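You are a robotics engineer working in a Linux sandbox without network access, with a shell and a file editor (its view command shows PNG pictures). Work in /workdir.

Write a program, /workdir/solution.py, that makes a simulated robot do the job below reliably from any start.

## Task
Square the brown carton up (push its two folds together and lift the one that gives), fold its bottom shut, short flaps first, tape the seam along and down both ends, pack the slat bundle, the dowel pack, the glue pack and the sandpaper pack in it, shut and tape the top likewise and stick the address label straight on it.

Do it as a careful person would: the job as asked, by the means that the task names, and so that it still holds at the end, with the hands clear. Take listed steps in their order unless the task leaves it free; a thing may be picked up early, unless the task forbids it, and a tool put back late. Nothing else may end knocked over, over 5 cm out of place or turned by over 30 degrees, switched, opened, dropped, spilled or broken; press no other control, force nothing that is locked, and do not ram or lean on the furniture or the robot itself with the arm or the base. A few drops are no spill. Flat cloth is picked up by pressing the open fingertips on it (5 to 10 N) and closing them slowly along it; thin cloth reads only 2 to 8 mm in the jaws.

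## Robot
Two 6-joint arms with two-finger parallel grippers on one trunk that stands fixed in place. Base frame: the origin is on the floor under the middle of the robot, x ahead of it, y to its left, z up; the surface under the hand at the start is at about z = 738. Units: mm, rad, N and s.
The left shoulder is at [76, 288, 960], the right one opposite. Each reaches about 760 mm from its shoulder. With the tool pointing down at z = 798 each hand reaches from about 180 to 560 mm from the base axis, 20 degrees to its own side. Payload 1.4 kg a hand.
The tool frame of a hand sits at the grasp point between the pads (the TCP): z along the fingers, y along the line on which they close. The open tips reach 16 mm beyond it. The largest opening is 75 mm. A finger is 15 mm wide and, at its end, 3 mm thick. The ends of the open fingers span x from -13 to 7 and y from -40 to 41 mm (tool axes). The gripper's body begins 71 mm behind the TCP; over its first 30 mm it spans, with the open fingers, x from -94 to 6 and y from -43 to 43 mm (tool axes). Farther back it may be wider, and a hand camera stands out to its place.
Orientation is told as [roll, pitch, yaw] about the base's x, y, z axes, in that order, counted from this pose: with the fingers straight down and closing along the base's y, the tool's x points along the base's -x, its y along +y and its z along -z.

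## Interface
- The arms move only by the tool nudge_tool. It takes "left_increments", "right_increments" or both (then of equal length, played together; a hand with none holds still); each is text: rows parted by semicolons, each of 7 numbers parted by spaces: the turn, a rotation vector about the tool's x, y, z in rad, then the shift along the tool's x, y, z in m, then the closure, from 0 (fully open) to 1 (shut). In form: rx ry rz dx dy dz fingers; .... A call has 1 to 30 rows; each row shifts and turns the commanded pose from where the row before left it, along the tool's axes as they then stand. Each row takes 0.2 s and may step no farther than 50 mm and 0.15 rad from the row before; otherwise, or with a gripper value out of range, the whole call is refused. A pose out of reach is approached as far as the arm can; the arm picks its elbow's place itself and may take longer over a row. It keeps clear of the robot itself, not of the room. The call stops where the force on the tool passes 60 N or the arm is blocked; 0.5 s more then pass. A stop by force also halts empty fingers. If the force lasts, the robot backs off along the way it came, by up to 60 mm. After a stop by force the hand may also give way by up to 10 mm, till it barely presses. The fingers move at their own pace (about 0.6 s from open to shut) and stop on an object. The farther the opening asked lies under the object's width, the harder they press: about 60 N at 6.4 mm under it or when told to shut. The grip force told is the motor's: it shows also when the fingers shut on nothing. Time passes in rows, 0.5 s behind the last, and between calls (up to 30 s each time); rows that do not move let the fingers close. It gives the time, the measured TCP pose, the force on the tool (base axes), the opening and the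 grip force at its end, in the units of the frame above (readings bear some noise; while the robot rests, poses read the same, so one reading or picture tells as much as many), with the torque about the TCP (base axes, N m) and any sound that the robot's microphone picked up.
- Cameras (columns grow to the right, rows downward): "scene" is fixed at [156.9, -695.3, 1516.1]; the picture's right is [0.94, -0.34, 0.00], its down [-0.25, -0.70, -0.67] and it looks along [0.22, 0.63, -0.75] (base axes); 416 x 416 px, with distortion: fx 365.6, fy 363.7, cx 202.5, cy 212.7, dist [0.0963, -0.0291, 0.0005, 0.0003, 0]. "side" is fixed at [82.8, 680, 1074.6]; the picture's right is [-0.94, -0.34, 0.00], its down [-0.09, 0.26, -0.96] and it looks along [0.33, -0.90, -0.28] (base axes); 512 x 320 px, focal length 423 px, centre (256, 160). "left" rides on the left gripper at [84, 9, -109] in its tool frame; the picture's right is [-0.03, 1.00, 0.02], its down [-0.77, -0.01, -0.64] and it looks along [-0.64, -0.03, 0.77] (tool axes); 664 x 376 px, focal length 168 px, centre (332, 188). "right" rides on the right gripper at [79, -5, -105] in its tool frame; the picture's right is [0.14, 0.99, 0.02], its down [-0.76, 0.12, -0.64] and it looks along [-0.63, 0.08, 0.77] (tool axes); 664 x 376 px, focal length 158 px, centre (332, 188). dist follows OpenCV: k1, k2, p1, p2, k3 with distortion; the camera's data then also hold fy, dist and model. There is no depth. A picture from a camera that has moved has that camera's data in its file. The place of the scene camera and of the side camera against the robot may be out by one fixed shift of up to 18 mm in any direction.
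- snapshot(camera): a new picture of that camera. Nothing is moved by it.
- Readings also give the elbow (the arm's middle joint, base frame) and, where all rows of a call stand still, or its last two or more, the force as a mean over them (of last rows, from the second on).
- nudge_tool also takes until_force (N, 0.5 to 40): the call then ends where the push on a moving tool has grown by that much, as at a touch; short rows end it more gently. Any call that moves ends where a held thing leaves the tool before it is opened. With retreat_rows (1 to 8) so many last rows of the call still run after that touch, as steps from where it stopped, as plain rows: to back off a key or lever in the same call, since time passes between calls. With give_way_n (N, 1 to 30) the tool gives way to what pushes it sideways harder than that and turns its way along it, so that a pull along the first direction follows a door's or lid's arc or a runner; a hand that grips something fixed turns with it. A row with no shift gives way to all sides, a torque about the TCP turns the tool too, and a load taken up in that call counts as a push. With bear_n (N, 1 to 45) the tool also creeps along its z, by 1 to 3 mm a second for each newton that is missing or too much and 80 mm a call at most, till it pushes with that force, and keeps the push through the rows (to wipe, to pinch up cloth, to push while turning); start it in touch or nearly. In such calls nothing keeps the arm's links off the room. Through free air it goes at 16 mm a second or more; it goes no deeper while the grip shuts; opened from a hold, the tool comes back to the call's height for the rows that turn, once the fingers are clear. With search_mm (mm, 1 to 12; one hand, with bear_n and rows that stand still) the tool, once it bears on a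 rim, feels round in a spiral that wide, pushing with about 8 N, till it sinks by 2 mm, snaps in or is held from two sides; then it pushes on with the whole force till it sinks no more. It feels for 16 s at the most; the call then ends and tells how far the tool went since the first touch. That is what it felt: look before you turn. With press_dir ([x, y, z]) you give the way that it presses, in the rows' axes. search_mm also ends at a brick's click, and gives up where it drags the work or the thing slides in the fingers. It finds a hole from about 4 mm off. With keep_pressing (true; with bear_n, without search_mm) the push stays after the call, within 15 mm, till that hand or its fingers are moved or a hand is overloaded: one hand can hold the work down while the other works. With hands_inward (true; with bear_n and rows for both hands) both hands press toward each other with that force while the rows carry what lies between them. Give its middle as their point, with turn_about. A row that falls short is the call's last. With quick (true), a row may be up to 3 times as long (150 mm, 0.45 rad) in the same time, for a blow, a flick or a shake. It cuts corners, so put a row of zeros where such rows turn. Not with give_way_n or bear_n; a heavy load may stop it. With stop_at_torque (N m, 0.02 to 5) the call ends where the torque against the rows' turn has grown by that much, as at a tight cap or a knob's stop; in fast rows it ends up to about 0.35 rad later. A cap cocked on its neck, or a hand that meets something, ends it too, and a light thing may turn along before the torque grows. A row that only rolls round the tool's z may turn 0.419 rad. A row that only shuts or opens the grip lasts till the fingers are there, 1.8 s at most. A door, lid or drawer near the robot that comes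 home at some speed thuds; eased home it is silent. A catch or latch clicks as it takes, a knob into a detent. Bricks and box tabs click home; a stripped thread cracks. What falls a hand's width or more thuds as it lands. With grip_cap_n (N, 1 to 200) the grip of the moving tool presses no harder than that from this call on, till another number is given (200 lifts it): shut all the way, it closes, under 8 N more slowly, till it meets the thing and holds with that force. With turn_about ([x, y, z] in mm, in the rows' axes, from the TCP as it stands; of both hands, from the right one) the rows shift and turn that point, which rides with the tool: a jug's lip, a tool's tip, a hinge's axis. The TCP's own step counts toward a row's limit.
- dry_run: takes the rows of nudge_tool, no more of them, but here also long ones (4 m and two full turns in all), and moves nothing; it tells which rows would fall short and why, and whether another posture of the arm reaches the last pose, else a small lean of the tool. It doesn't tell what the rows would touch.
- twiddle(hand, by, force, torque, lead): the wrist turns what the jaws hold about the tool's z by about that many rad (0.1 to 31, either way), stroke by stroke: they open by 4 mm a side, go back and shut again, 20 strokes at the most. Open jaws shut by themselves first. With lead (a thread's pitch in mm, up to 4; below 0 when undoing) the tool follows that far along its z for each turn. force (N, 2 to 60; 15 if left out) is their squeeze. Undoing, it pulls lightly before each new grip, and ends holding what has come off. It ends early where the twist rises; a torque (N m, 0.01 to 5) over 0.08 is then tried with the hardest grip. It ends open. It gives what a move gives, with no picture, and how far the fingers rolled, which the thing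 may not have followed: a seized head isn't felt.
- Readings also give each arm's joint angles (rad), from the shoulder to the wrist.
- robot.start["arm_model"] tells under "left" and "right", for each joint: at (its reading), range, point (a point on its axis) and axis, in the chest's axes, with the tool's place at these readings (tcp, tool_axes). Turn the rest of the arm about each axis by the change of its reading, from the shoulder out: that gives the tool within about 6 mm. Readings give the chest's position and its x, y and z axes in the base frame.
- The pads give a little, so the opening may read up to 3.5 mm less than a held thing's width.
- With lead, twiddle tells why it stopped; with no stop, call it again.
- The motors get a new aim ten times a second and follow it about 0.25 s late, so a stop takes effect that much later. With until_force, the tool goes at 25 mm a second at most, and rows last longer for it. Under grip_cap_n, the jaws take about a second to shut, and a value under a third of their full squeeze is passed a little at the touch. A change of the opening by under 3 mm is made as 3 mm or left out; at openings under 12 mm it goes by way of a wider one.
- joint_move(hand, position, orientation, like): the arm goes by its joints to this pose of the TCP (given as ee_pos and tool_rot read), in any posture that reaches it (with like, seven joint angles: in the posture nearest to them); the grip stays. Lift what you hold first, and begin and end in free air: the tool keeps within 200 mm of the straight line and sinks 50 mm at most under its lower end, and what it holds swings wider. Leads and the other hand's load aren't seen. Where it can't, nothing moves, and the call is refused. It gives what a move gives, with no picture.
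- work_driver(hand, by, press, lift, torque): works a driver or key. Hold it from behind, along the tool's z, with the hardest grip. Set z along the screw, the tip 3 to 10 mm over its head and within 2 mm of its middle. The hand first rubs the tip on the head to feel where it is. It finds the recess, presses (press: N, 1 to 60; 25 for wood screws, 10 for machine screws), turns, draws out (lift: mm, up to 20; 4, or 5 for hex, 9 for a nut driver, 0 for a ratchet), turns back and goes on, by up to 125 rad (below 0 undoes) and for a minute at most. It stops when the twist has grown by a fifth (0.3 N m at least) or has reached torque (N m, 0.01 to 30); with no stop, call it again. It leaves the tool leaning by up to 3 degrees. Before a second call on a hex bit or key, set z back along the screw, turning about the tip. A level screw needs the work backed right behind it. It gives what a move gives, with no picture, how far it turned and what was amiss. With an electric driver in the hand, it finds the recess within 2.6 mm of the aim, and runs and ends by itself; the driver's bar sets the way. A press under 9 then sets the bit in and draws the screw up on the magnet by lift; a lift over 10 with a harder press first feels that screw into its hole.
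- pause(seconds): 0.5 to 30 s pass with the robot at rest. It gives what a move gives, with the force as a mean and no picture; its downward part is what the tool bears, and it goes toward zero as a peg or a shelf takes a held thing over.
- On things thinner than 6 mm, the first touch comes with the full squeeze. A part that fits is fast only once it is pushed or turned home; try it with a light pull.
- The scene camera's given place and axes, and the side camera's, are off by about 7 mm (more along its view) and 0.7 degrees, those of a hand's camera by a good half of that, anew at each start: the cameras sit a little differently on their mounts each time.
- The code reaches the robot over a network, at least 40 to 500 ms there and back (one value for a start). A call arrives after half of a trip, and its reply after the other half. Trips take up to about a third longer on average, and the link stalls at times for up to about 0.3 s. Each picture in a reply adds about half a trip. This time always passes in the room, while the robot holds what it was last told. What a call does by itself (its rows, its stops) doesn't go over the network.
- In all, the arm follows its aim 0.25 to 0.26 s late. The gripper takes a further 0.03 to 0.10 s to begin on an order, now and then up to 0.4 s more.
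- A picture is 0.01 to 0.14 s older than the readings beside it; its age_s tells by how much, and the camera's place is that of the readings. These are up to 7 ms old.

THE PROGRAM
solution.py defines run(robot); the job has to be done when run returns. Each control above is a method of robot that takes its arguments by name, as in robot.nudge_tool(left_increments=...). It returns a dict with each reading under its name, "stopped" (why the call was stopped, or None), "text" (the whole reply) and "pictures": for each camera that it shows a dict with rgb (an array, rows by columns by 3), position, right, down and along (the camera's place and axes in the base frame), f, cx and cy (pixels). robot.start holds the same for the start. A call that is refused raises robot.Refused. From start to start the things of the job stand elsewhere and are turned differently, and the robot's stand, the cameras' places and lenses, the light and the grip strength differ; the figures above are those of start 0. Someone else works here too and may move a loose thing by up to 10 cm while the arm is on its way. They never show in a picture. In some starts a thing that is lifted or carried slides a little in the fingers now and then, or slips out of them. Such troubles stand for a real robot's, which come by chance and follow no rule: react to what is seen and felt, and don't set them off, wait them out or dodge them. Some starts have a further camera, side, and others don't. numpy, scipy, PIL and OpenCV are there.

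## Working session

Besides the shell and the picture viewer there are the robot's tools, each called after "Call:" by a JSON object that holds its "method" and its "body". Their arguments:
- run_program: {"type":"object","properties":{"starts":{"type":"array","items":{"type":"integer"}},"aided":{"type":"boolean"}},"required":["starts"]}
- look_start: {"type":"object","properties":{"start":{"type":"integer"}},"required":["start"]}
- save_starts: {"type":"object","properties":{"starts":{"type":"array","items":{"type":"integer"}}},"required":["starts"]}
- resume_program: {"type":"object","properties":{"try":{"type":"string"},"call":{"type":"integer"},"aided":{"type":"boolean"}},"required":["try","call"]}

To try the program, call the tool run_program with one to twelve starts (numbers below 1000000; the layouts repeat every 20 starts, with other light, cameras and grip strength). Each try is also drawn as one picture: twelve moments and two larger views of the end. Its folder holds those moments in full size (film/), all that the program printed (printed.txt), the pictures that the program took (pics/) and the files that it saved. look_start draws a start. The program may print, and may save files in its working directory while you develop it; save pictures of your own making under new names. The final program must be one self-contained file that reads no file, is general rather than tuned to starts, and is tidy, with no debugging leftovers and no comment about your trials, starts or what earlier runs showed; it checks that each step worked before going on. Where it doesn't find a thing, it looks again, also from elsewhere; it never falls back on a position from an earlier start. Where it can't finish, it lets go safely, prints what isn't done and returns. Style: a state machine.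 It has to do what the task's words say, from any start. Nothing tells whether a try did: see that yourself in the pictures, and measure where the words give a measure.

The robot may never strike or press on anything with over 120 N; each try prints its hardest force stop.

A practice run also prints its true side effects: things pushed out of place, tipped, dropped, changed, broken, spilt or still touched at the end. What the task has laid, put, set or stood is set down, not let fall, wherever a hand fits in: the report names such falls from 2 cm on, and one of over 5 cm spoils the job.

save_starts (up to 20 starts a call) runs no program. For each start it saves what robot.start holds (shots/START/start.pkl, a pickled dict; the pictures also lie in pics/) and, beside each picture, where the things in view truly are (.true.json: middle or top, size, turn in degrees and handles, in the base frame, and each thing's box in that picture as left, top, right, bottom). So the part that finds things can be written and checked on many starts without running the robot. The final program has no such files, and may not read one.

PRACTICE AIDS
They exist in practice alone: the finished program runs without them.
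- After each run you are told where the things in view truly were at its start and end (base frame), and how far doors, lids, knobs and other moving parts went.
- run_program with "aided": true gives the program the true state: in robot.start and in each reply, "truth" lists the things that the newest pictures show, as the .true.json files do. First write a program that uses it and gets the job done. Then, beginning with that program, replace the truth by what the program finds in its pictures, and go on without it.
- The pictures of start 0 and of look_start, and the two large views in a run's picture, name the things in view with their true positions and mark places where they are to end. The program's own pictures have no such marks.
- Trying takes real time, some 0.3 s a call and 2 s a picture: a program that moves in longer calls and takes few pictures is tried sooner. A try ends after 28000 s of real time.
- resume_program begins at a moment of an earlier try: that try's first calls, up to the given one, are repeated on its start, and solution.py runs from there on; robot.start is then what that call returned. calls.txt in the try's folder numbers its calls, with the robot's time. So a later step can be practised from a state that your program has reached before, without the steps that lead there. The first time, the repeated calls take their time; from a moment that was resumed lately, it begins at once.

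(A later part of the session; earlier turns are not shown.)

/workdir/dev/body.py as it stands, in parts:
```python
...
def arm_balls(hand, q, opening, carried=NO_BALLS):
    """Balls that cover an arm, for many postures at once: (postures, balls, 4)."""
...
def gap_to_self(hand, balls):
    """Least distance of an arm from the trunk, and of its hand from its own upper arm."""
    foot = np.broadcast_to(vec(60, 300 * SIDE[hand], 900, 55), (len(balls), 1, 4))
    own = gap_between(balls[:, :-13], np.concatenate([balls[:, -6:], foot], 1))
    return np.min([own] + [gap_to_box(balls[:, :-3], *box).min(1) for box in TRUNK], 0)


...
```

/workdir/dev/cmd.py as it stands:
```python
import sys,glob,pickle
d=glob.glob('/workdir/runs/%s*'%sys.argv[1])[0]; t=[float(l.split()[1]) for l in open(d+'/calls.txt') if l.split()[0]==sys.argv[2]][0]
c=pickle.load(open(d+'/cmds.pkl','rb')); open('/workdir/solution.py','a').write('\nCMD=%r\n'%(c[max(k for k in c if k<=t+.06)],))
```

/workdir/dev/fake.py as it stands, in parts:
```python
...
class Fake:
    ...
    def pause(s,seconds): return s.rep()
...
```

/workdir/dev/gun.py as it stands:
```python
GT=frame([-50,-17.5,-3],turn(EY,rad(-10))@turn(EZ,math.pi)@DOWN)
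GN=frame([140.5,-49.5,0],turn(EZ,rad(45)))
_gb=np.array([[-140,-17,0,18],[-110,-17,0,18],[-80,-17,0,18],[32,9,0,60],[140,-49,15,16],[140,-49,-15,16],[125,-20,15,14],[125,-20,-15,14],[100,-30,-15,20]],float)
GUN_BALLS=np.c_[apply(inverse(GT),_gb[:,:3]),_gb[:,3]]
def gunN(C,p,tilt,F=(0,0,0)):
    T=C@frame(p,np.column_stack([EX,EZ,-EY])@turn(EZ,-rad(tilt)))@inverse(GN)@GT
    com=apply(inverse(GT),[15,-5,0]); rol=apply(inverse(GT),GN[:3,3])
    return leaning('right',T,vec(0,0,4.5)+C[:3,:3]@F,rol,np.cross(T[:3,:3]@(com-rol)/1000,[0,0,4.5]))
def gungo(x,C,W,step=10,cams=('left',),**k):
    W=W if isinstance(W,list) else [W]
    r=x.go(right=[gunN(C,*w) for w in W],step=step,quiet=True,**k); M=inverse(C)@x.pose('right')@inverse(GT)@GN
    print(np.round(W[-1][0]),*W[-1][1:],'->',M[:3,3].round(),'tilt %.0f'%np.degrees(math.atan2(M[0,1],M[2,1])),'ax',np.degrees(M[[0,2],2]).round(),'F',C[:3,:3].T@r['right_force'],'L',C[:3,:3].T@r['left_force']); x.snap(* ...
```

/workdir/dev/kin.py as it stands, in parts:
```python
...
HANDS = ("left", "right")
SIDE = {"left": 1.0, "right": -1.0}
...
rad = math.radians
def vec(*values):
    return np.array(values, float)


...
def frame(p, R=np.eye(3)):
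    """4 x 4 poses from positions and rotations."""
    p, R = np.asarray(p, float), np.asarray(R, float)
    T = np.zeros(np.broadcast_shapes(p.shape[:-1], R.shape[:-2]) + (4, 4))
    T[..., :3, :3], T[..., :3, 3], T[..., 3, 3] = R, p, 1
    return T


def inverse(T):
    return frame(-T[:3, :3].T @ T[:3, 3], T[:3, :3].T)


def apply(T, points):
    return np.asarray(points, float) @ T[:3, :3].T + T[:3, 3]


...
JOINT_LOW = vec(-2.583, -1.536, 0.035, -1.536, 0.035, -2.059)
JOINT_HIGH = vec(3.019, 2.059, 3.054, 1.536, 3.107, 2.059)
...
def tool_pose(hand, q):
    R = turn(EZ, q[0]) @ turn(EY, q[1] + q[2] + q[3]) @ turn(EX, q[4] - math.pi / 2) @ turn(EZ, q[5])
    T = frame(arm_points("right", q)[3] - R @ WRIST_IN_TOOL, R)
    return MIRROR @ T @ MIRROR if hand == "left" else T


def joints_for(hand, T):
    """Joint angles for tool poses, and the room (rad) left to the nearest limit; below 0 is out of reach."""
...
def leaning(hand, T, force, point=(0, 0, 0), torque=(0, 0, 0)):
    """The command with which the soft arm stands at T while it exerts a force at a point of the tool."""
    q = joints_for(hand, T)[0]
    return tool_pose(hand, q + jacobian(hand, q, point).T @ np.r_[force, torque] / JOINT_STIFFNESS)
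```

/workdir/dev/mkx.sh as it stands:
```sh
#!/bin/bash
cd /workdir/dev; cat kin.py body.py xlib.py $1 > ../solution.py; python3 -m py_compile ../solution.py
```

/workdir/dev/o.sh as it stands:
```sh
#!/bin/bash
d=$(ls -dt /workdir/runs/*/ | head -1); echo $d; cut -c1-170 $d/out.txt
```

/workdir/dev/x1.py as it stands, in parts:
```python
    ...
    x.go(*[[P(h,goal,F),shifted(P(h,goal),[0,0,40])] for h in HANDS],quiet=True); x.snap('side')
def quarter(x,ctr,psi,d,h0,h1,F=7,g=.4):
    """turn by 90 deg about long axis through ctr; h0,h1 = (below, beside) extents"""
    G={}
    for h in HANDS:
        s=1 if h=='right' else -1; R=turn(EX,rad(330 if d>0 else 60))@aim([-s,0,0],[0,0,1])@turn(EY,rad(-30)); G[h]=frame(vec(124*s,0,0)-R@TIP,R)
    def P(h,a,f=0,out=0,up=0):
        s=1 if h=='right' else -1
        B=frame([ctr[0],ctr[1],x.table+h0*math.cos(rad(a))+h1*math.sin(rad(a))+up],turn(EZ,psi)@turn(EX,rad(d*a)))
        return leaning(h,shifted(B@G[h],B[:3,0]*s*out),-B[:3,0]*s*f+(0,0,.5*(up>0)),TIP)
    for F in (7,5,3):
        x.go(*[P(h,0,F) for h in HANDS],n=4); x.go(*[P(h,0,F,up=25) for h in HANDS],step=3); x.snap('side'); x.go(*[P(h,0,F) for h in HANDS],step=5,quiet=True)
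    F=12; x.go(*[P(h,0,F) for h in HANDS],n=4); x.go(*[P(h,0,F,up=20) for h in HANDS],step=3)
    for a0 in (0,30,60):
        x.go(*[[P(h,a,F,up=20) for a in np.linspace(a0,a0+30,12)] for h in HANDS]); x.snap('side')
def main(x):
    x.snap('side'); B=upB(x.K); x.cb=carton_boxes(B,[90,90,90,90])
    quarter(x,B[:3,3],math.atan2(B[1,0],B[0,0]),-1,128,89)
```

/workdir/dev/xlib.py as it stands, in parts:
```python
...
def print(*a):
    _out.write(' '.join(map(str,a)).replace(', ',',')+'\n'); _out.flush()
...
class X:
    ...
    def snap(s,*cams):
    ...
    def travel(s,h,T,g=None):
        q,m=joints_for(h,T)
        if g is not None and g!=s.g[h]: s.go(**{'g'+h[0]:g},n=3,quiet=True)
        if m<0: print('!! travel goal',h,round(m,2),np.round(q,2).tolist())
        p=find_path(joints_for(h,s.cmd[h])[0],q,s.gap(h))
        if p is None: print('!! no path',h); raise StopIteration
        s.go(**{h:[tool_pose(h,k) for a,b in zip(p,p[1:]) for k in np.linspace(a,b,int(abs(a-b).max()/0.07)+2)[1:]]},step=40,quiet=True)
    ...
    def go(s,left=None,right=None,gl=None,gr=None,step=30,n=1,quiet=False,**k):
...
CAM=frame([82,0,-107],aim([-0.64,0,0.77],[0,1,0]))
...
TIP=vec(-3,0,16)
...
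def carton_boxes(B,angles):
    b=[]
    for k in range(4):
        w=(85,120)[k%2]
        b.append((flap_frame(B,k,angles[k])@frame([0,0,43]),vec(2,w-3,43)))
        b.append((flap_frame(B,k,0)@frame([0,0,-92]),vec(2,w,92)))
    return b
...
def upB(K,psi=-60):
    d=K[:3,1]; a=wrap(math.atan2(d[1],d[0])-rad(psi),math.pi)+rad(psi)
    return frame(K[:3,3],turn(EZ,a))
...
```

```bash
cd /workdir; dev/o.sh | sed 's/bbf.*//'
```

```text
/workdir/runs/044_start5/
   snap 0 side K[400  -1 877] rpy[   1    0 -180] 
l t637 [388,136,876] err [10,12,-2] [1,0,3] F [0,7,0] w 45.4 
r t637 [394,-135,879] err [11,-9,2] [0,-1,-4] F [0,-7,0] w 45.1 
l t640 [387,136,897] err [9,12,-7] [1,0,3] F [-1,8,-1] w 45.4 
r t640 [395,-136,901] err [11,-10,-3] [-1,0,-4] F [1,-8,-1] w 45.1 
   snap 1 side K[399  -2 899] rpy[  2   0 180] 
l t643 [386,135,876] err [5,8,-1] [0,0,2] F [-1,6,0] w 45.4 
r t643 [394,-136,879] err [8,-7,2] [0,-1,-2] F [0,-5,1] w 45.1 
l t645 [387,135,897] err [6,8,-6] [1,1,2] F [0,4,-1] w 45.4 
r t645 [394,-137,901] err [8,-8,-3] [0,0,-3] F [1,-3,-1] w 45.1 
   snap 2 side K[399  -2 898] rpy[   2    0 -179] 
l t649 [387,136,875] err [3,5,0] [0,0,1] F [-1,4,0] w 45.4 
r t649 [394,-137,879] err [5,-5,3] [0,-1,-1] F [1,-3,1] w 45.1 
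l t651 [387,136,897] err [3,5,-6] [0,1,1] F [-1,2,-1] w 45.6 
r t651 [394,-137,900] err [5,-5,-3] [0,0,-2] F [1,-3,-2] w 45.1 
   snap 3 side K[399  -3 898] rpy[   2    0 -179] 
l t655 [385,134,876] err [15,17,-4] [1,0,4] F [0,10,0] w 45.4 
r t655 [394,-135,880] err [19,-17,0] [-1,-2,-6] F [1,-10,0] w 45.1 
l t657 [382,133,894] err [12,16,-8] [1,0,4] F [0,12,-1] w 45.4 
r t657 [394,-136,897] err [19,-18,-4] [-2,-1,-6] F [2,-12,-1] w 45.1 
l t660 [388,132,930] err [9,16,-7] [2,0,3] F [0,13,0] w 45.4 
r t660 [399,-136,934] err [15,-18,-4] [-2,-2,-4] F [0,-13,1] w 45.1 
   snap 4 side K[405  -1 877] rpy[  8   0 180] 
l t663 [400,132,929] err [11,16,3] [1,-3,2] F [0,11,3] w 45.4 
r t663 [401,-135,923] err [7,-18,-3] [-1,-1,-2] F [-2,-9,0] w 45.1 
   snap 5 side K[410  -1 877] rpy[  6   0 180] 
l t667 [409,134,870] err [8,19,-2] [1,0,2] F [0,13,-1] w 45.4 
r t667 [410,-133,871] err [5,-18,1] [-1,-1,-2] F [-1,-10,-1] w 45.1 
   snap 6 side K[422  -1 877] rpy[   3    0 -180] 
```

```bash
cd /workdir/dev; python3 - <<'E'
s=open('x1.py').read()
i=s.index("    for F in (7,5,3)"); j=s.index("def main")
s=s[:i]+'''    F=7
    if first: x.go(*[P(h,0,F) for h in HANDS],n=4,quiet=True)
    else:
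        x.go(*[[P(h,a,0,30) for a in (60,30,0)] for h in HANDS],quiet=True); x.go(*[P(h,0) for h in HANDS],step=10,quiet=True); x.go(*[P(h,0,F) for h in HANDS],n=4,quiet=True)
    for u in (25,50): x.go(*[P(h,0,F,up=u) for h in HANDS],step=5,quiet=True); x.snap('side')
    U=lambda a:50+128-128*math.cos(rad(a))-89*math.sin(rad(a))
    for a0,a1 in ((0,10),(10,30),(30,60),(60,90)):
        x.go(*[[P(h,a,F,up=U(a)) for a in np.linspace(a0,a1,8)] for h in HANDS]); x.snap('side')
    x.go(*[P(h,90,F) for h in HANDS],step=10);  x.go(*[[P(h,90),P(h,90,0,30)] for h in HANDS],step=10,quiet=True); x.snap('side')
def main(x):
  for k in range(2):
    x.snap('side'); B=upB(x.K); x.cb=carton_boxes(B,[90,90,90,90])
    if x.K[2,2]>-.9: break
    quarter(x,B[:3,3],math.atan2(B[1,0],B[0,0]),-1,128,89,first=k==0)
'''
s=s.replace("F=7,g=.4)","F=7,g=.4,first=0)")
open('x1.py','w').write(s)
E
./mkx.sh "gun.py x1.py"; python3 cmd.py 042 386; python3 fake.py 042 6 | head -3
```

```text
fake done
```

Call:
{"method": "resume_program", "body": {"try": "042_start5", "call": 386, "aided": true}}

```text
start 5: the program ran to its end; ended at 680 s after 36 calls; force stops 0; side effects: address is still touched; picture: runs/045_start5/film.png
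truly, at the start (base frame, mm): brown carton middle [253.0, 16.0, 743.0], turned -90.0 degrees; slat bundle middle [331.0, 262.0, 752.0], turned -170.0 degrees; brown carton inside top [208.0, 16.0, 829.0], turned -90.0 degrees; dowel pack middle [310.0, 343.0, 756.0], turned -34.0 degrees; glue pack middle [477.0, 31.0, 757.0], turned 16.0 degrees; sandpaper pack middle [522.0, 357.0, 752.0], turned -97.0 degrees; address label middle [512.0, -216.0, 816.0], turned -84.0 degrees; brown carton back wall middle [253.0, -154.0, 752.0], turned to 178.0 degrees (shut 90.0, open 0.0); brown carton back top flap middle [347.0, -154.0, 752.0], turned to 0.0 degrees (shut 90.0, open 0.0); brown carton left wall middle [252.0, 51.0, 749.0], turned to 2.0 degrees (shut 90.0, open 0.0); brown carton front top flap middle [346.0, 16.0, 743.0], turned to 0.0 degrees (shut 90.0, open 0.0); brown carton back bottom flap middle [160.0, -154.0, 752.0], turned to 0.0 degrees (shut 90.0, open 0.0); brown carton left top flap middle [342.0, 51.0, 749.0], turned to 0.0 degrees (shut 90.0, open 0.0); brown carton front bottom flap middle [159.0, 15.0, 743.0], turned to 0.0 degrees (shut 90.0, open 0.0); brown carton left bottom flap middle [162.0, 51.0, 749.0], turned to 0.0 degrees (shut 90.0, open 0.0); label feeder middle [538.0, -213.0, 778.0], turned -84.0 degrees
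truly, at the end (base frame, mm): brown carton middle [300.0, -8.0, 877.0], turned -83.0 degrees; slat bundle middle [339.0, 345.0, 752.0], turned -178.0 degrees; brown carton inside top [386.0, 2.0, 922.0], turned -83.0 degrees; dowel pack middle [304.0, 389.0, 756.0], turned 2.0 degrees; glue pack middle [560.0, 58.0, 757.0], turned 52.0 degrees; sandpaper pack middle [522.0, 357.0, 752.0], turned -97.0 degrees; address label middle [512.0, -216.0, 817.0], turned -84.0 degrees; brown carton right wall middle [400.0, -122.0, 877.0], turned to 87.8 degrees (shut 90.0, open 0.0); brown carton left wall middle [373.0, 120.0, 877.0], turned to 87.8 degrees (shut 90.0, open 0.0); brown carton left top flap middle [373.0, 120.0, 787.0], turned to -0.3 degrees (shut 90.0, open 0.0); brown carton right top flap middle [400.0, -122.0, 787.0], turned to -0.2 degrees (shut 90.0, open 0.0); brown carton right bottom flap middle [397.0, -80.0, 915.0], turned to 102.1 degrees (shut 90.0, open 0.0); brown carton left bottom flap middle [376.0, 77.0, 921.0], turned to 94.2 degrees (shut 90.0, open 0.0); label feeder middle [538.0, -213.0, 778.0], turned -84.0 degrees; brown carton back wall middle [473.0, 6.0, 877.0], turned to 92.2 degrees (shut 90.0, open 0.0); brown carton back bottom flap middle [430.0, 1.0, 928.0], turned to 90.4 degrees (shut 90.0, open 0.0)
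truly, parts that move: brown carton back wall turns from 90 (shut) to 0 (open) degrees: 178 at the start, 92.2 to 178 on the way, 92.2 at the end; brown carton back top flap turns from 90 (shut) to 0 (open) degrees: 0 at the start, 0 to 0 on the way, 0 at the end; brown carton left wall turns from 90 (shut) to 0 (open) degrees: 2 at the start, 2 to 87.8 on the way, 87.8 at the end; brown carton front top flap turns from 90 (shut) to 0 (open) degrees: 0 at the start, 0 to 0 on the way, 0 at the end; brown carton back bottom flap turns from 90 (shut) to 0 (open) degrees: 0 at the start, 0 to 90.5 on the way, 90.4 at the end; brown carton left top flap turns from 90 (shut) to 0 (open) degrees: 0 at the start, -0.5 to 0 on the way, -0.3 at the end; brown carton front bottom flap turns from 90 (shut) to 0 (open) degrees: 0 at the start, 0 to 90.4 on the way, 90.3 at the end; brown carton left bottom flap turns from 90 (shut) to 0 (open) degrees: 0 at the start, 0 to 95.7 on the way, 94.2 at the end
```

```bash
cd /workdir; dev/o.sh | sed 's/bbf.*//'
```

```text
/workdir/runs/045_start5/
   snap 0 side K[400  -1 877] rpy[   1    0 -180] 
   snap 1 side K[399  -2 898] rpy[   2    0 -180] 
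   snap 2 side K[398  -2 922] rpy[   3    0 -179] 
l t644 [386,134,925] err [7,10,-7] [1,0,2] F [-1,5,-2] w 45.4 
r t644 [394,-136,926] err [9,-11,-6] [-1,-1,-3] F [1,-5,-1] w 45.1 
   snap 3 side K[410   0 908] rpy[   7    5 -161] 
l t646 [390,135,932] err [6,11,-4] [1,0,2] F [-2,7,0] w 45.4 
r t646 [397,-136,934] err [8,-11,-1] [-1,-1,-3] F [1,-8,0] w 45.1 
   snap 4 side K[393  -2 877] rpy[  6   0 180] 
l t648 [397,134,934] err [4,10,-5] [1,-1,1] F [0,7,1] w 45.4 
r t648 [402,-135,935] err [4,-10,-4] [-1,-1,-1] F [-3,-6,0] w 45.1 
   snap 5 side K[391  -2 885] rpy[   6   -1 -175] 
l t651 [407,133,943] err [5,9,7] [-1,-1,1] F [-1,4,0] w 45.4 
r t651 [408,-132,939] err [0,-8,3] [0,-1,-1] F [1,-4,1] w 45.1 
   snap 6 side K[391  -2 877] rpy[  4   0 180] 
l t654 [405,137,843] err [4,13,-2] [1,0,1] F [-1,6,0] w 45.4 
r t654 [428,-130,902] err [21,-6,57] [9,1,-7] F [-1,-7,13] w 46.1 
   snap 7 side K[400   0 877] rpy[  5   0 180] 
   snap 8 side K[400   0 877] rpy[  5   0 180] 
   snap 9 side K[399  -1 900] rpy[   5    0 -180] 
   snap 10 side K[398  -1 924] rpy[   5    0 -179] 
l t668 [379,136,925] err [6,12,-8] [1,0,2] F [-1,4,-1] w 45.4 
r t668 [401,-134,927] err [8,-10,-5] [-1,-1,-3] F [0,-4,0] w 45.1 
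   snap 11 side K[410   3 908] rpy[  11    6 -163] 
l t670 [382,135,930] err [5,11,-7] [1,0,2] F [-2,6,0] w 45.4 
r t670 [404,-134,936] err [7,-10,0] [-1,-2,-2] F [0,-7,0] w 45.1 
   snap 12 side K[386  -1 877] rpy[  9   0 180] 
l t673 [387,134,931] err [1,9,-8] [2,0,1] F [-1,4,0] w 45.4 
r t673 [409,-134,937] err [3,-10,-1] [-1,-2,-1] F [2,-6,-1] w 45.1 
   snap 13 side K[385  -3 886] rpy[  10   -1 -176] 
l t675 [399,134,942] err [5,8,6] [-1,-1,1] F [1,4,3] w 45.1 
r t675 [415,-130,938] err [1,-8,2] [0,-2,0] F [-2,-3,1] w 45.1 
   snap 14 side K[384  -2 877] rpy[  7   0 180] 
l t678 [397,136,842] err [3,11,-4] [1,0,1] F [-1,5,1] w 45.4 
r t678 [418,-130,868] err [4,-8,23] [2,1,-2] F [-3,-5,7] w 44.6 
   snap 15 side K[386  -1 877] rpy[  6   0 180] 
```

```bash
cd /workdir/dev; python3 - <<'E'
s=open('x1.py').read()
i=s.index("    F=7\n")
s=s[:i]+'''    F=7; x.go(*[P(h,0,F) for h in HANDS],n=4,quiet=True)
    x.go(*[P(h,0,F,up=22) for h in HANDS],step=5,quiet=True); x.snap('side')
    x.go(*[[P(h,a,F,up=22-89*math.sin(rad(a))) for a in np.linspace(0,8,8)] for h in HANDS]); x.snap('side')
    x.go(*[[P(h,a,F,up=22-89*math.sin(rad(a))) for a in np.linspace(8,0,8)] for h in HANDS],quiet=True); x.snap('side')
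    x.go(*[P(h,0,F,up=70) for h in HANDS],step=5,quiet=True); x.snap('side'); x.r.pause(seconds=6); x.snap('side')
    x.go(*[P(h,0,F) for h in HANDS],step=10,quiet=True);  x.go(*[[P(h,0),P(h,0,0,30)] for h in HANDS],step=10,quiet=True); x.snap('side')
    x.go(gl=1,gr=1,n=4,quiet=True); B=upB(x.K,-90); R={h:x.cmd[h][:3,:3] for h in HANDS}
    def Q(h,y,z,f=0,out=0):
        s=1 if h=='right' else -1
        return leaning(h,frame(apply(B,[s*(124+out),y,z-136])-R[h]@TIP,R[h]),-B[:3,0]*s*f,TIP)
    x.go(*[[Q(h,-55,125,0,30),Q(h,-55,125)] for h in HANDS],step=10,quiet=True); x.go(*[Q(h,-55,125,F) for h in HANDS],n=4)
    for y,z in ((-45,150),(-35,175),(-25,200),(-25,215),(-25,142)):
        x.go(*[Q(h,y,z,F) for h in HANDS],step=5); x.snap('side')
    x.go(*[[Q(h,y,z),Q(h,y,z,0,30)] for h in HANDS],step=10,quiet=True); x.snap('side')
def main(x):
    x.snap('side'); B=upB(x.K); x.cb=carton_boxes(B,[90,90,90,90])
    quarter(x,B[:3,3],math.atan2(B[1,0],B[0,0]),-1,128,89)
'''
open('x1.py','w').write(s)
E
./mkx.sh "gun.py x1.py"; python3 cmd.py 042 386; python3 fake.py 042 6 | head -3
```

```text
fake done
```

Call:
{"method": "resume_program", "body": {"try": "042_start5", "call": 386, "aided": true}}

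```text
start 5: the program ran to its end; ended at 677 s after 30 calls; force stops 0; side effects: none; picture: runs/046_start5/film.png
truly, at the start (base frame, mm): brown carton middle [253.0, 16.0, 743.0], turned -90.0 degrees; slat bundle middle [331.0, 262.0, 752.0], turned -170.0 degrees; brown carton inside top [208.0, 16.0, 829.0], turned -90.0 degrees; dowel pack middle [310.0, 343.0, 756.0], turned -34.0 degrees; glue pack middle [477.0, 31.0, 757.0], turned 16.0 degrees; sandpaper pack middle [522.0, 357.0, 752.0], turned -97.0 degrees; address label middle [512.0, -216.0, 816.0], turned -84.0 degrees; brown carton back wall middle [253.0, -154.0, 752.0], turned to 178.0 degrees (shut 90.0, open 0.0); brown carton back top flap middle [347.0, -154.0, 752.0], turned to 0.0 degrees (shut 90.0, open 0.0); brown carton left wall middle [252.0, 51.0, 749.0], turned to 2.0 degrees (shut 90.0, open 0.0); brown carton front top flap middle [346.0, 16.0, 743.0], turned to 0.0 degrees (shut 90.0, open 0.0); brown carton back bottom flap middle [160.0, -154.0, 752.0], turned to 0.0 degrees (shut 90.0, open 0.0); brown carton left top flap middle [342.0, 51.0, 749.0], turned to 0.0 degrees (shut 90.0, open 0.0); brown carton front bottom flap middle [159.0, 15.0, 743.0], turned to 0.0 degrees (shut 90.0, open 0.0); brown carton left bottom flap middle [162.0, 51.0, 749.0], turned to 0.0 degrees (shut 90.0, open 0.0); label feeder middle [538.0, -213.0, 778.0], turned -84.0 degrees
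truly, at the end (base frame, mm): brown carton middle [384.0, -2.0, 916.0], turned -77.0 degrees; slat bundle middle [339.0, 345.0, 752.0], turned -178.0 degrees; dowel pack middle [304.0, 389.0, 756.0], turned 2.0 degrees; glue pack middle [560.0, 58.0, 757.0], turned 52.0 degrees; sandpaper pack middle [522.0, 357.0, 752.0], turned -97.0 degrees; address label middle [512.0, -216.0, 816.0], turned -84.0 degrees; brown carton right wall middle [412.0, -124.0, 829.0], turned to 87.8 degrees (shut 90.0, open 0.0); brown carton left wall middle [357.0, 113.0, 829.0], turned to 87.8 degrees (shut 90.0, open 0.0); brown carton right top flap middle [325.0, -144.0, 830.0], turned to -0.2 degrees (shut 90.0, open 0.0); brown carton right bottom flap middle [440.0, -74.0, 828.0], turned to 101.1 degrees (shut 90.0, open 0.0); brown carton left bottom flap middle [410.0, 82.0, 831.0], turned to 93.2 degrees (shut 90.0, open 0.0); brown carton left top flap middle [270.0, 93.0, 829.0], turned to -0.5 degrees (shut 90.0, open 0.0); brown carton front bottom flap middle [433.0, 9.0, 873.0], turned to 90.3 degrees (shut 90.0, open 0.0); label feeder middle [538.0, -213.0, 778.0], turned -84.0 degrees; brown carton front top flap middle [293.0, -23.0, 916.0], turned to 0.1 degrees (shut 90.0, open 0.0); brown carton back bottom flap middle [435.0, 3.0, 786.0], turned to 90.4 degrees (shut 90.0, open 0.0)
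truly, parts that move: brown carton back wall turns from 90 (shut) to 0 (open) degrees: 178 at the start, 92.2 to 178 on the way, 92.2 at the end; brown carton back top flap turns from 90 (shut) to 0 (open) degrees: 0 at the start, 0 to 0 on the way, 0 at the end; brown carton left wall turns from 90 (shut) to 0 (open) degrees: 2 at the start, 2 to 87.8 on the way, 87.8 at the end; brown carton front top flap turns from 90 (shut) to 0 (open) degrees: 0 at the start, 0 to 0.1 on the way, 0.1 at the end; brown carton back bottom flap turns from 90 (shut) to 0 (open) degrees: 0 at the start, 0 to 90.5 on the way, 90.4 at the end; brown carton left top flap turns from 90 (shut) to 0 (open) degrees: 0 at the start, -0.5 to 0 on the way, -0.5 at the end; brown carton front bottom flap turns from 90 (shut) to 0 (open) degrees: 0 at the start, 0 to 90.4 on the way, 90.3 at the end; brown carton left bottom flap turns from 90 (shut) to 0 (open) degrees: 0 at the start, 0 to 95.7 on the way, 93.2 at the end
```

```bash
cd /workdir; dev/o.sh | sed 's/bbf.*//'
```

```text
/workdir/runs/046_start5/
   snap 0 side K[400  -1 877] rpy[   1    0 -180] 
   snap 1 side K[399  -2 895] rpy[   2    0 -180] 
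l t641 [387,135,896] err [7,11,-7] [1,0,3] F [0,6,0] w 45.4 
r t641 [393,-136,898] err [9,-10,-4] [-1,0,-3] F [-1,-7,-2] w 45.1 
   snap 2 side K[406  -1 890] rpy[   5    2 -174] 
   snap 3 side K[411   0 892] rpy[  7   3 179] 
   snap 4 side K[409   0 935] rpy[  8   3 180] 
   snap 5 side K[409   0 935] rpy[  8   3 180] 
   snap 6 side K[413   1 877] rpy[  7   0 180] 
l t663 [334,130,873] err [6,8,-2] [0,0,2] F [-1,7,-1] w 0.0 
r t663 [363,-139,874] err [13,-8,0] [-1,-1,-4] F [0,-6,0] w 0.0 
l t665 [342,130,896] err [4,7,-5] [0,1,2] F [-1,5,0] w 0.0 
r t665 [371,-139,895] err [11,-10,-5] [-1,0,-4] F [0,-5,0] w 0.0 
   snap 7 side K[420  -1 889] rpy[   8    0 -172] 
l t667 [351,130,920] err [4,7,-5] [0,1,2] F [-1,4,-2] w 0.0 
r t667 [382,-138,918] err [12,-11,-6] [-1,0,-4] F [0,-4,-1] w 0.0 
   snap 8 side K[427   1 899] rpy[   9    0 -159] 
l t669 [363,132,944] err [6,7,-6] [0,1,2] F [-2,4,-1] w 0.0 
r t669 [391,-137,942] err [11,-12,-8] [-1,1,-4] F [1,-4,-1] w 0.0 
   snap 9 side K[397  -2 883] rpy[  12    1 -106] 
l t671 [363,132,959] err [6,7,-6] [0,1,2] F [-1,6,0] w 0.0 
r t671 [391,-137,957] err [11,-11,-7] [-1,1,-4] F [1,-5,-1] w 0.0 
   snap 10 side K[397  -2 897] rpy[  12    1 -105] 
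l t674 [363,132,890] err [6,8,-2] [0,0,2] F [-2,6,0] w 0.0 
r t674 [394,-136,895] err [14,-10,3] [0,-1,-4] F [1,-5,1] w 0.0 
   snap 11 side K[384  -6 830] rpy[ 13   0 -91] 
   snap 12 side K[385  -5 829] rpy[ 13   0 -90] 
```

```bash
cd /workdir
python3 - <<'E'
import cv2,numpy as np
ims=[cv2.resize(cv2.imread(f'/workdir/shots/{i}/pics/000_left.png'),(388,220),interpolation=cv2.INTER_AREA) for i in range(20)]
for i,m in enumerate(ims): cv2.putText(m,str(i),(3,15),0,.55,(0,255,255),1)
cv2.imwrite('/workdir/pics/z.png',np.vstack([np.hstack(ims[r*4:r*4+4]) for r in range(5)]))
E
```

```text
(no output)
```

View /workdir/pics/z.png

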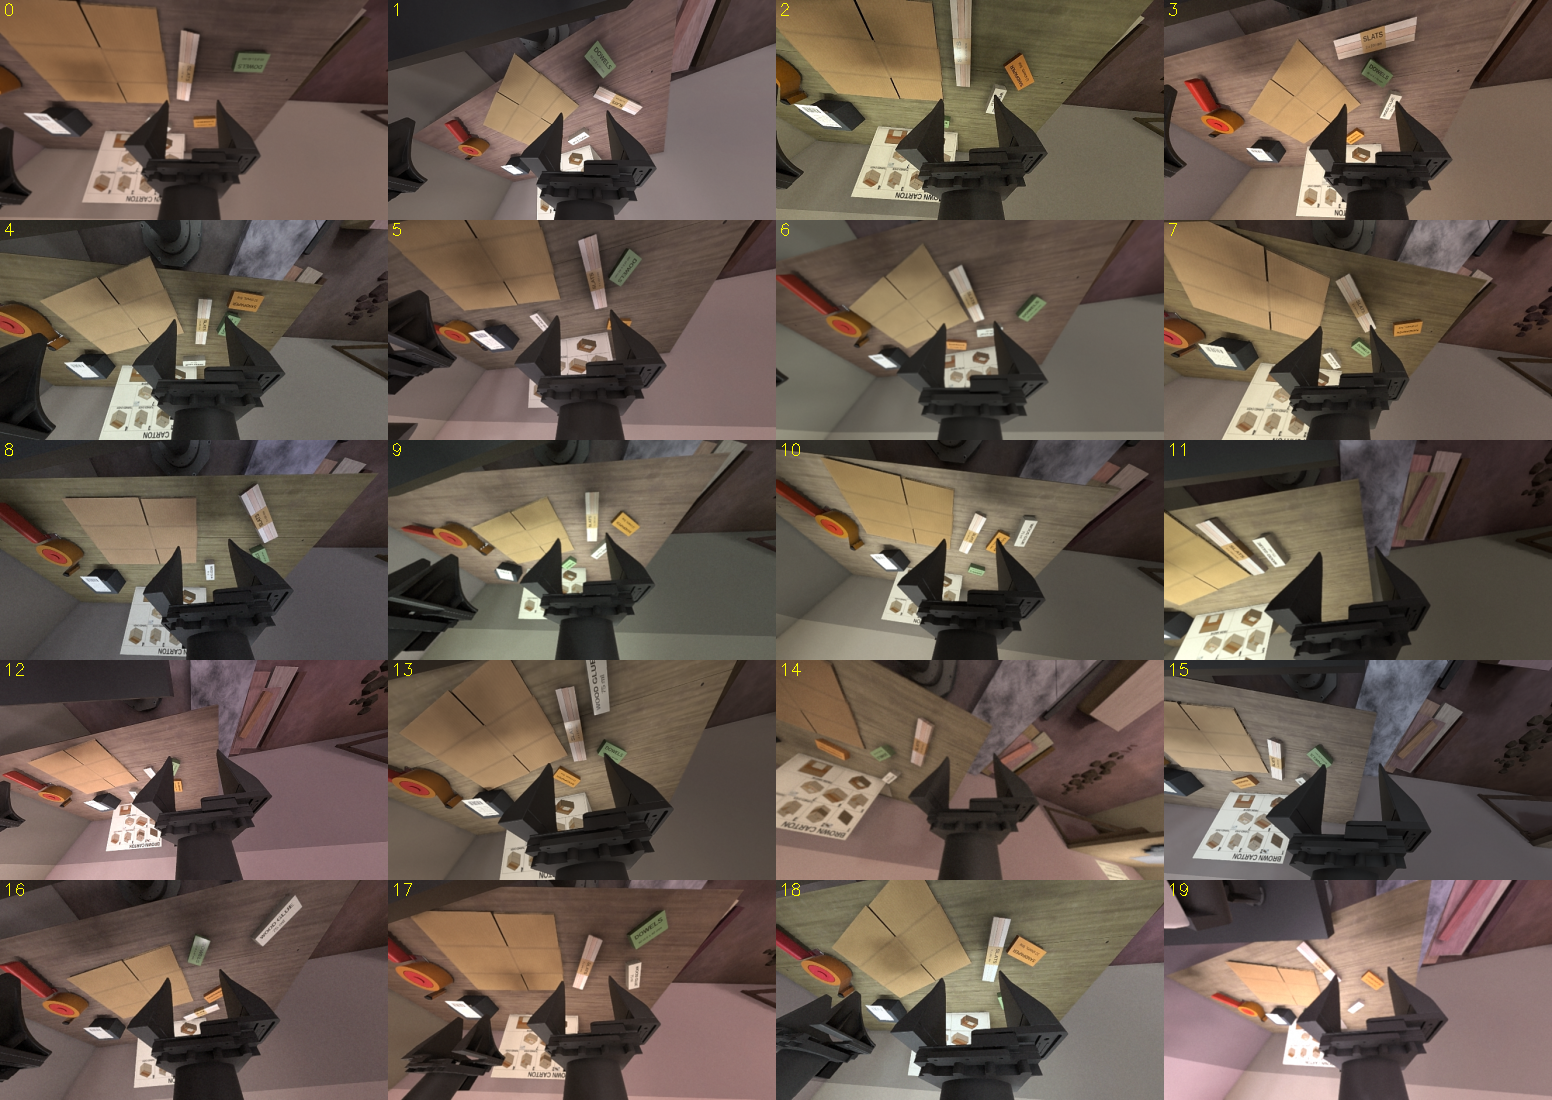

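```bash
cd /workdir/dev; cp x1.py x_flip2.py; cat > x1.py <<'E'
def main(x):
    x.Kbox=None; x.table=790; rng=np.random.default_rng(1); x.cb=[(frame([700,0,900]),vec(150,600,130))]
    Q={}
    for h in HANDS:
        q=rng.uniform(JOINT_LOW+.15,JOINT_HIGH-.15,(30000,6)); q[:,0]=rng.uniform(-.7,.9,len(q)); B=arm_balls(h,q,75)[:,:-6]
        ok=((B[...,2]-B[...,3]).min(1)>870)&((B[...,0]+B[...,3]).max(1)<520)&((B[...,1]*SIDE[h]-B[...,3]).min(1)>20)&(gap_to_self(h,arm_balls(h,q,75))>30)
        Q[h]=[]
        for k in q[ok]:
            T=tool_pose(h,k); C=T@CAM; p=apply(inverse(C),[480,0,740])
            if T[2,2]<.2 and C[2,3]<1150 and p[2]>0 and abs(p[0]/p[2])<.8 and -.8<p[1]/p[2]<-.1: Q[h].append(k)
        Q[h]=Q[h][:22]; o=[joints_for(h,x.cmd[h])[0]]
        while Q[h]: o.append(Q[h].pop(int(np.argmin([np.abs(k-o[-1]).sum() for k in Q[h]]))))
        Q[h]=o[1:]; print('turn',len(Q[h]),np.min(Q[h],0),np.max(Q[h],0))
    x.snap('left','right','scene','side')
    for i in range(22):
        for h in HANDS: x.travel(h,tool_pose(h,Q[h][i]),i%2)
        x.r.pause(seconds=.5); x.last=x.r.pause(seconds=.5); x.snap('left','right')
        if i%8==7: x.snap('scene','side')
E
./mkx.sh "gun.py x1.py"; for i in 5 6 12; do python3 fake.py $i | head -3; done; grep turn /tmp/fake/out.txt
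```

```text
fake done
fake done
fake done
turn 22 [-0.5 -1.3  1.8 -0.9  0.5 -1.9] [0.8 0.4 2.9 1.2 2.  1.7]
turn 22 [-0.7 -1.2  1.7 -0.3  0.4 -1.4] [0.9 0.6 2.9 1.4 2.1 1.5]
```

Call:
{"method": "run_program", "body": {"starts": [5,6,12], "aided": true}}

```text
start 5: the program ran to its end; ended at 278 s after 187 calls; force stops 0; side effects: none; picture: runs/047_start5/film.png
truly, at the start (base frame, mm): brown carton middle [253.0, 16.0, 743.0], turned -90.0 degrees; slat bundle middle [331.0, 262.0, 752.0], turned -170.0 degrees; brown carton inside top [208.0, 16.0, 829.0], turned -90.0 degrees; dowel pack middle [310.0, 343.0, 756.0], turned -34.0 degrees; glue pack middle [477.0, 31.0, 757.0], turned 16.0 degrees; sandpaper pack middle [522.0, 357.0, 752.0], turned -97.0 degrees; address label middle [512.0, -216.0, 816.0], turned -84.0 degrees; brown carton back wall middle [253.0, -154.0, 752.0], turned to 178.0 degrees (shut 90.0, open 0.0); brown carton back top flap middle [347.0, -154.0, 752.0], turned to 0.0 degrees (shut 90.0, open 0.0); brown carton left wall middle [252.0, 51.0, 749.0], turned to 2.0 degrees (shut 90.0, open 0.0); brown carton front top flap middle [346.0, 16.0, 743.0], turned to 0.0 degrees (shut 90.0, open 0.0); brown carton back bottom flap middle [160.0, -154.0, 752.0], turned to 0.0 degrees (shut 90.0, open 0.0); brown carton left top flap middle [342.0, 51.0, 749.0], turned to 0.0 degrees (shut 90.0, open 0.0); brown carton front bottom flap middle [159.0, 15.0, 743.0], turned to 0.0 degrees (shut 90.0, open 0.0); brown carton left bottom flap middle [162.0, 51.0, 749.0], turned to 0.0 degrees (shut 90.0, open 0.0); label feeder middle [538.0, -213.0, 778.0], turned -84.0 degrees
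truly, at the end (base frame, mm): brown carton middle [253.0, 16.0, 743.0], turned -90.0 degrees; slat bundle middle [331.0, 262.0, 752.0], turned -170.0 degrees; brown carton inside top [208.0, 16.0, 829.0], turned -90.0 degrees; dowel pack middle [310.0, 343.0, 756.0], turned -34.0 degrees; glue pack middle [477.0, 31.0, 757.0], turned 16.0 degrees; sandpaper pack middle [522.0, 357.0, 752.0], turned -97.0 degrees; address label middle [512.0, -216.0, 816.0], turned -84.0 degrees; brown carton left top flap middle [342.0, 51.0, 749.0], turned to 0.0 degrees (shut 90.0, open 0.0); brown carton back wall middle [253.0, -154.0, 752.0], turned to 178.0 degrees (shut 90.0, open 0.0); brown carton right top flap middle [344.0, -189.0, 746.0], turned to -0.0 degrees (shut 90.0, open 0.0); brown carton left wall middle [252.0, 51.0, 749.0], turned to 2.0 degrees (shut 90.0, open 0.0); brown carton back bottom flap middle [160.0, -154.0, 752.0], turned to 0.0 degrees (shut 90.0, open 0.0); brown carton back top flap middle [347.0, -154.0, 752.0], turned to 0.0 degrees (shut 90.0, open 0.0); brown carton front top flap middle [346.0, 16.0, 743.0], turned to 0.0 degrees (shut 90.0, open 0.0); brown carton left bottom flap middle [162.0, 51.0, 749.0], turned to 0.0 degrees (shut 90.0, open 0.0); red tape gun middle [478.0, -415.0, 770.0], turned 58.0 degrees
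truly, parts that move: brown carton back wall turns from 90 (shut) to 0 (open) degrees: 178 at the start, 178 to 178 on the way, 178 at the end; brown carton back top flap turns from 90 (shut) to 0 (open) degrees: 0 at the start, 0 to 0 on the way, 0 at the end; brown carton left wall turns from 90 (shut) to 0 (open) degrees: 2 at the start, 2 to 2 on the way, 2 at the end; brown carton front top flap turns from 90 (shut) to 0 (open) degrees: 0 at the start, 0 to 0 on the way, 0 at the end; brown carton back bottom flap turns from 90 (shut) to 0 (open) degrees: 0 at the start, 0 to 0 on the way, 0 at the end; brown carton left top flap turns from 90 (shut) to 0 (open) degrees: 0 at the start, 0 to 0 on the way, 0 at the end; brown carton front bottom flap turns from 90 (shut) to 0 (open) degrees: 0 at the start, 0 to 0 on the way, 0 at the end; brown carton left bottom flap turns from 90 (shut) to 0 (open) degrees: 0 at the start, 0 to 0 on the way, 0 at the end

start 6: the program ran to its end; ended at 269 s after 185 calls; force stops 0; side effects: none; picture: runs/047_start6/film.png
truly, at the start (base frame, mm): brown carton middle [379.0, 44.0, 732.0], turned -64.0 degrees; slat bundle middle [357.0, 212.0, 742.0], turned 23.0 degrees; brown carton inside top [339.0, 24.0, 819.0], turned -64.0 degrees; dowel pack middle [404.0, 449.0, 747.0], turned 153.0 degrees; glue pack middle [506.0, 299.0, 748.0], turned -84.0 degrees; sandpaper pack middle [604.0, 135.0, 743.0], turned 83.0 degrees; address label middle [661.0, -267.0, 805.0], turned -80.0 degrees; brown carton front bottom flap middle [295.0, 3.0, 732.0], turned to 0.0 degrees (shut 90.0, open 0.0); brown carton left bottom flap middle [283.0, 36.0, 739.0], turned to 0.0 degrees (shut 90.0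, open 0.0); brown carton back bottom flap middle [368.0, -150.0, 742.0], turned to 0.0 degrees (shut 90.0, open 0.0); brown carton left wall middle [364.0, 75.0, 739.0], turned to 2.0 degrees (shut 90.0, open 0.0); brown carton left top flap middle [445.0, 114.0, 739.0], turned to 0.0 degrees (shut 90.0, open 0.0); brown carton back wall middle [453.0, -110.0, 742.0], turned to 178.0 degrees (shut 90.0, open 0.0); brown carton front top flap middle [464.0, 84.0, 732.0], turned to 0.0 degrees (shut 90.0, open 0.0); brown carton back top flap middle [537.0, -69.0, 742.0], turned to 0.0 degrees (shut 90.0, open 0.0); red tape gun middle [412.0, -320.0, 759.0], turned 8.0 degrees
truly, at the end (base frame, mm): brown carton middle [379.0, 44.0, 732.0], turned -64.0 degrees; slat bundle middle [357.0, 212.0, 742.0], turned 23.0 degrees; brown carton inside top [339.0, 24.0, 819.0], turned -64.0 degrees; dowel pack middle [404.0, 449.0, 747.0], turned 153.0 degrees; glue pack middle [506.0, 299.0, 748.0], turned -84.0 degrees; sandpaper pack middle [604.0, 135.0, 743.0], turned 83.0 degrees; address label middle [661.0, -267.0, 805.0], turned -80.0 degrees; brown carton left top flap middle [445.0, 114.0, 739.0], turned to 0.0 degrees (shut 90.0, open 0.0); brown carton left wall middle [364.0, 75.0, 739.0], turned to 2.0 degrees (shut 90.0, open 0.0); brown carton front top flap middle [464.0, 84.0, 732.0], turned to 0.0 degrees (shut 90.0, open 0.0); brown carton left bottom flap middle [283.0, 36.0, 739.0], turned to 0.0 degrees (shut 90.0, open 0.0); red tape gun middle [412.0, -320.0, 759.0], turned 8.0 degrees; brown carton right bottom flap middle [387.0, -180.0, 735.0], turned to -0.0 degrees (shut 90.0, open 0.0); brown carton back bottom flap middle [368.0, -150.0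, 742.0], turned to 0.0 degrees (shut 90.0, open 0.0); brown carton front bottom flap middle [295.0, 3.0, 732.0], turned to 0.0 degrees (shut 90.0, open 0.0); brown carton back wall middle [453.0, -110.0, 742.0], turned to 178.0 degrees (shut 90.0, open 0.0)
truly, parts that move: brown carton front bottom flap turns from 90 (shut) to 0 (open) degrees: 0 at the start, 0 to 0 on the way, 0 at the end; brown carton left bottom flap turns from 90 (shut) to 0 (open) degrees: 0 at the start, 0 to 0 on the way, 0 at the end; brown carton back bottom flap turns from 90 (shut) to 0 (open) degrees: 0 at the start, 0 to 0 on the way, 0 at the end; brown carton left wall turns from 90 (shut) to 0 (open) degrees: 2 at the start, 2 to 2 on the way, 2 at the end; brown carton left top flap turns from 90 (shut) to 0 (open) degrees: 0 at the start, 0 to 0 on the way, 0 at the end; brown carton back wall turns from 90 (shut) to 0 (open) degrees: 178 at the start, 178 to 178 on the way, 178 at the end; brown carton front top flap turns from 90 (shut) to 0 (open) degrees: 0 at the start, 0 to 0 on the way, 0 at the end; brown carton back top flap turns from 90 (shut) to 0 (open) degrees: 0 at the start, 0 to 0 on the way, 0 at the end

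start 12: the program ran to its end; ended at 346 s after 185 calls; force stops 0; side effects: none; picture: runs/047_start12/film.png
truly, at the start (base frame, mm): brown carton middle [439.0, -19.0, 733.0], turned -77.0 degrees; slat bundle middle [536.0, 250.0, 743.0], turned 13.0 degrees; brown carton inside top [395.0, -29.0, 819.0], turned -77.0 degrees; dowel pack middle [442.0, 365.0, 747.0], turned 151.0 degrees; glue pack middle [664.0, 61.0, 748.0], turned -7.0 degrees; sandpaper pack middle [597.0, 364.0, 743.0], turned -3.0 degrees; address label middle [686.0, -184.0, 806.0], turned -77.0 degrees; brown carton front bottom flap middle [347.0, -40.0, 733.0], turned to 0.0 degrees (shut 90.0, open 0.0); brown carton left bottom flap middle [343.0, -5.0, 740.0], turned to 0.0 degrees (shut 90.0, open 0.0); brown carton back bottom flap middle [385.0, -206.0, 742.0], turned to 0.0 degrees (shut 90.0, open 0.0); brown carton left wall middle [431.0, 15.0, 740.0], turned to 2.0 degrees (shut 90.0, open 0.0); brown carton right bottom flap middle [397.0, -239.0, 736.0], turned to -0.0 degrees (shut 90.0, open 0.0); brown carton back wall middle [477.0, -185.0, 742.0], turned to 178.0 degrees (shut 90.0, open 0.0); brown carton right wall middle [485.0, -220.0, 736.0], turned to 2.0 degrees (shut 90.0, open 0.0); brown carton left top flap middle [518.0, 35.0, 740.0], turned to 0.0 degrees (shut 90.0, open 0.0); brown carton front top flap middle [530.0, 2.0, 733.0], turned to 0.0 degrees (shut 90.0, open 0.0)
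truly, at the end (base frame, mm): brown carton middle [439.0, -19.0, 733.0], turned -77.0 degrees; slat bundle middle [536.0, 250.0, 743.0], turned 13.0 degrees; brown carton inside top [395.0, -29.0, 819.0], turned -77.0 degrees; dowel pack middle [442.0, 365.0, 747.0], turned 151.0 degrees; glue pack middle [664.0, 61.0, 748.0], turned -7.0 degrees; sandpaper pack middle [597.0, 364.0, 743.0], turned -3.0 degrees; address label middle [686.0, -184.0, 806.0], turned -77.0 degrees; brown carton back bottom flap middle [385.0, -206.0, 742.0], turned to 0.0 degrees (shut 90.0, open 0.0); brown carton right bottom flap middle [397.0, -239.0, 736.0], turned to -0.0 degrees (shut 90.0, open 0.0); brown carton left wall middle [431.0, 15.0, 740.0], turned to 2.0 degrees (shut 90.0, open 0.0); brown carton left bottom flap middle [343.0, -5.0, 740.0], turned to 0.0 degrees (shut 90.0, open 0.0); brown carton left top flap middle [518.0, 35.0, 740.0], turned to 0.0 degrees (shut 90.0, open 0.0); brown carton right wall middle [485.0, -220.0, 736.0], turned to 2.0 degrees (shut 90.0, open 0.0); brown carton back wall middle [477.0, -185.0, 742.0], turned to 178.0 degrees (shut 90.0, open 0.0); brown carton front bottom flap middle [347.0, -40.0, 733.0], turned to 0.0 degrees (shut 90.0, open 0.0); brown carton front top flap middle [530.0, 2.0, 733.0], turned to 0.0 degrees (shut 90.0, open 0.0)
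truly, parts that move: brown carton front bottom flap turns from 90 (shut) to 0 (open) degrees: 0 at the start, 0 to 0 on the way, 0 at the end; brown carton left bottom flap turns from 90 (shut) to 0 (open) degrees: 0 at the start, 0 to 0 on the way, 0 at the end; brown carton back bottom flap turns from 90 (shut) to 0 (open) degrees: 0 at the start, 0 to 0 on the way, 0 at the end; brown carton left wall turns from 90 (shut) to 0 (open) degrees: 2 at the start, 2 to 2 on the way, 2 at the end; brown carton right bottom flap turns from 90 (shut) to 0 (open) degrees: -0 at the start, -0 to -0 on the way, -0 at the end; brown carton back wall turns from 90 (shut) to 0 (open) degrees: 178 at the start, 178 to 178 on the way, 178 at the end; brown carton right wall turns from 90 (shut) to 0 (open) degrees: 2 at the start, 2 to 2 on the way, 2 at the end; brown carton left top flap turns from 90 (shut) to 0 (open) degrees: 0 at the start, 0 to 0 on the way, 0 at the end
```

```bash
cd /workdir; ls -dt runs/* | head -3; for d in $(ls -dt runs/* | head -3); do stat -c '%y' $d/solution.py $d/log.pkl; grep -c snap $d/out.txt; grep '>>\|!!' $d/out.txt | head -3; done; python3 dev/sheet.py - 5 310 left
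```

```text
runs/047_start12
runs/047_start5
runs/047_start6
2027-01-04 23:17:41.116019584 +0000
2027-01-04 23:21:18.444982477 +0000
52
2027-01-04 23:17:43.980681703 +0000
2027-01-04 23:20:58.844981650 +0000
52
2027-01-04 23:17:44.979361057 +0000
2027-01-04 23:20:46.200981117 +0000
52
/workdir/runs/047_start12 23
```

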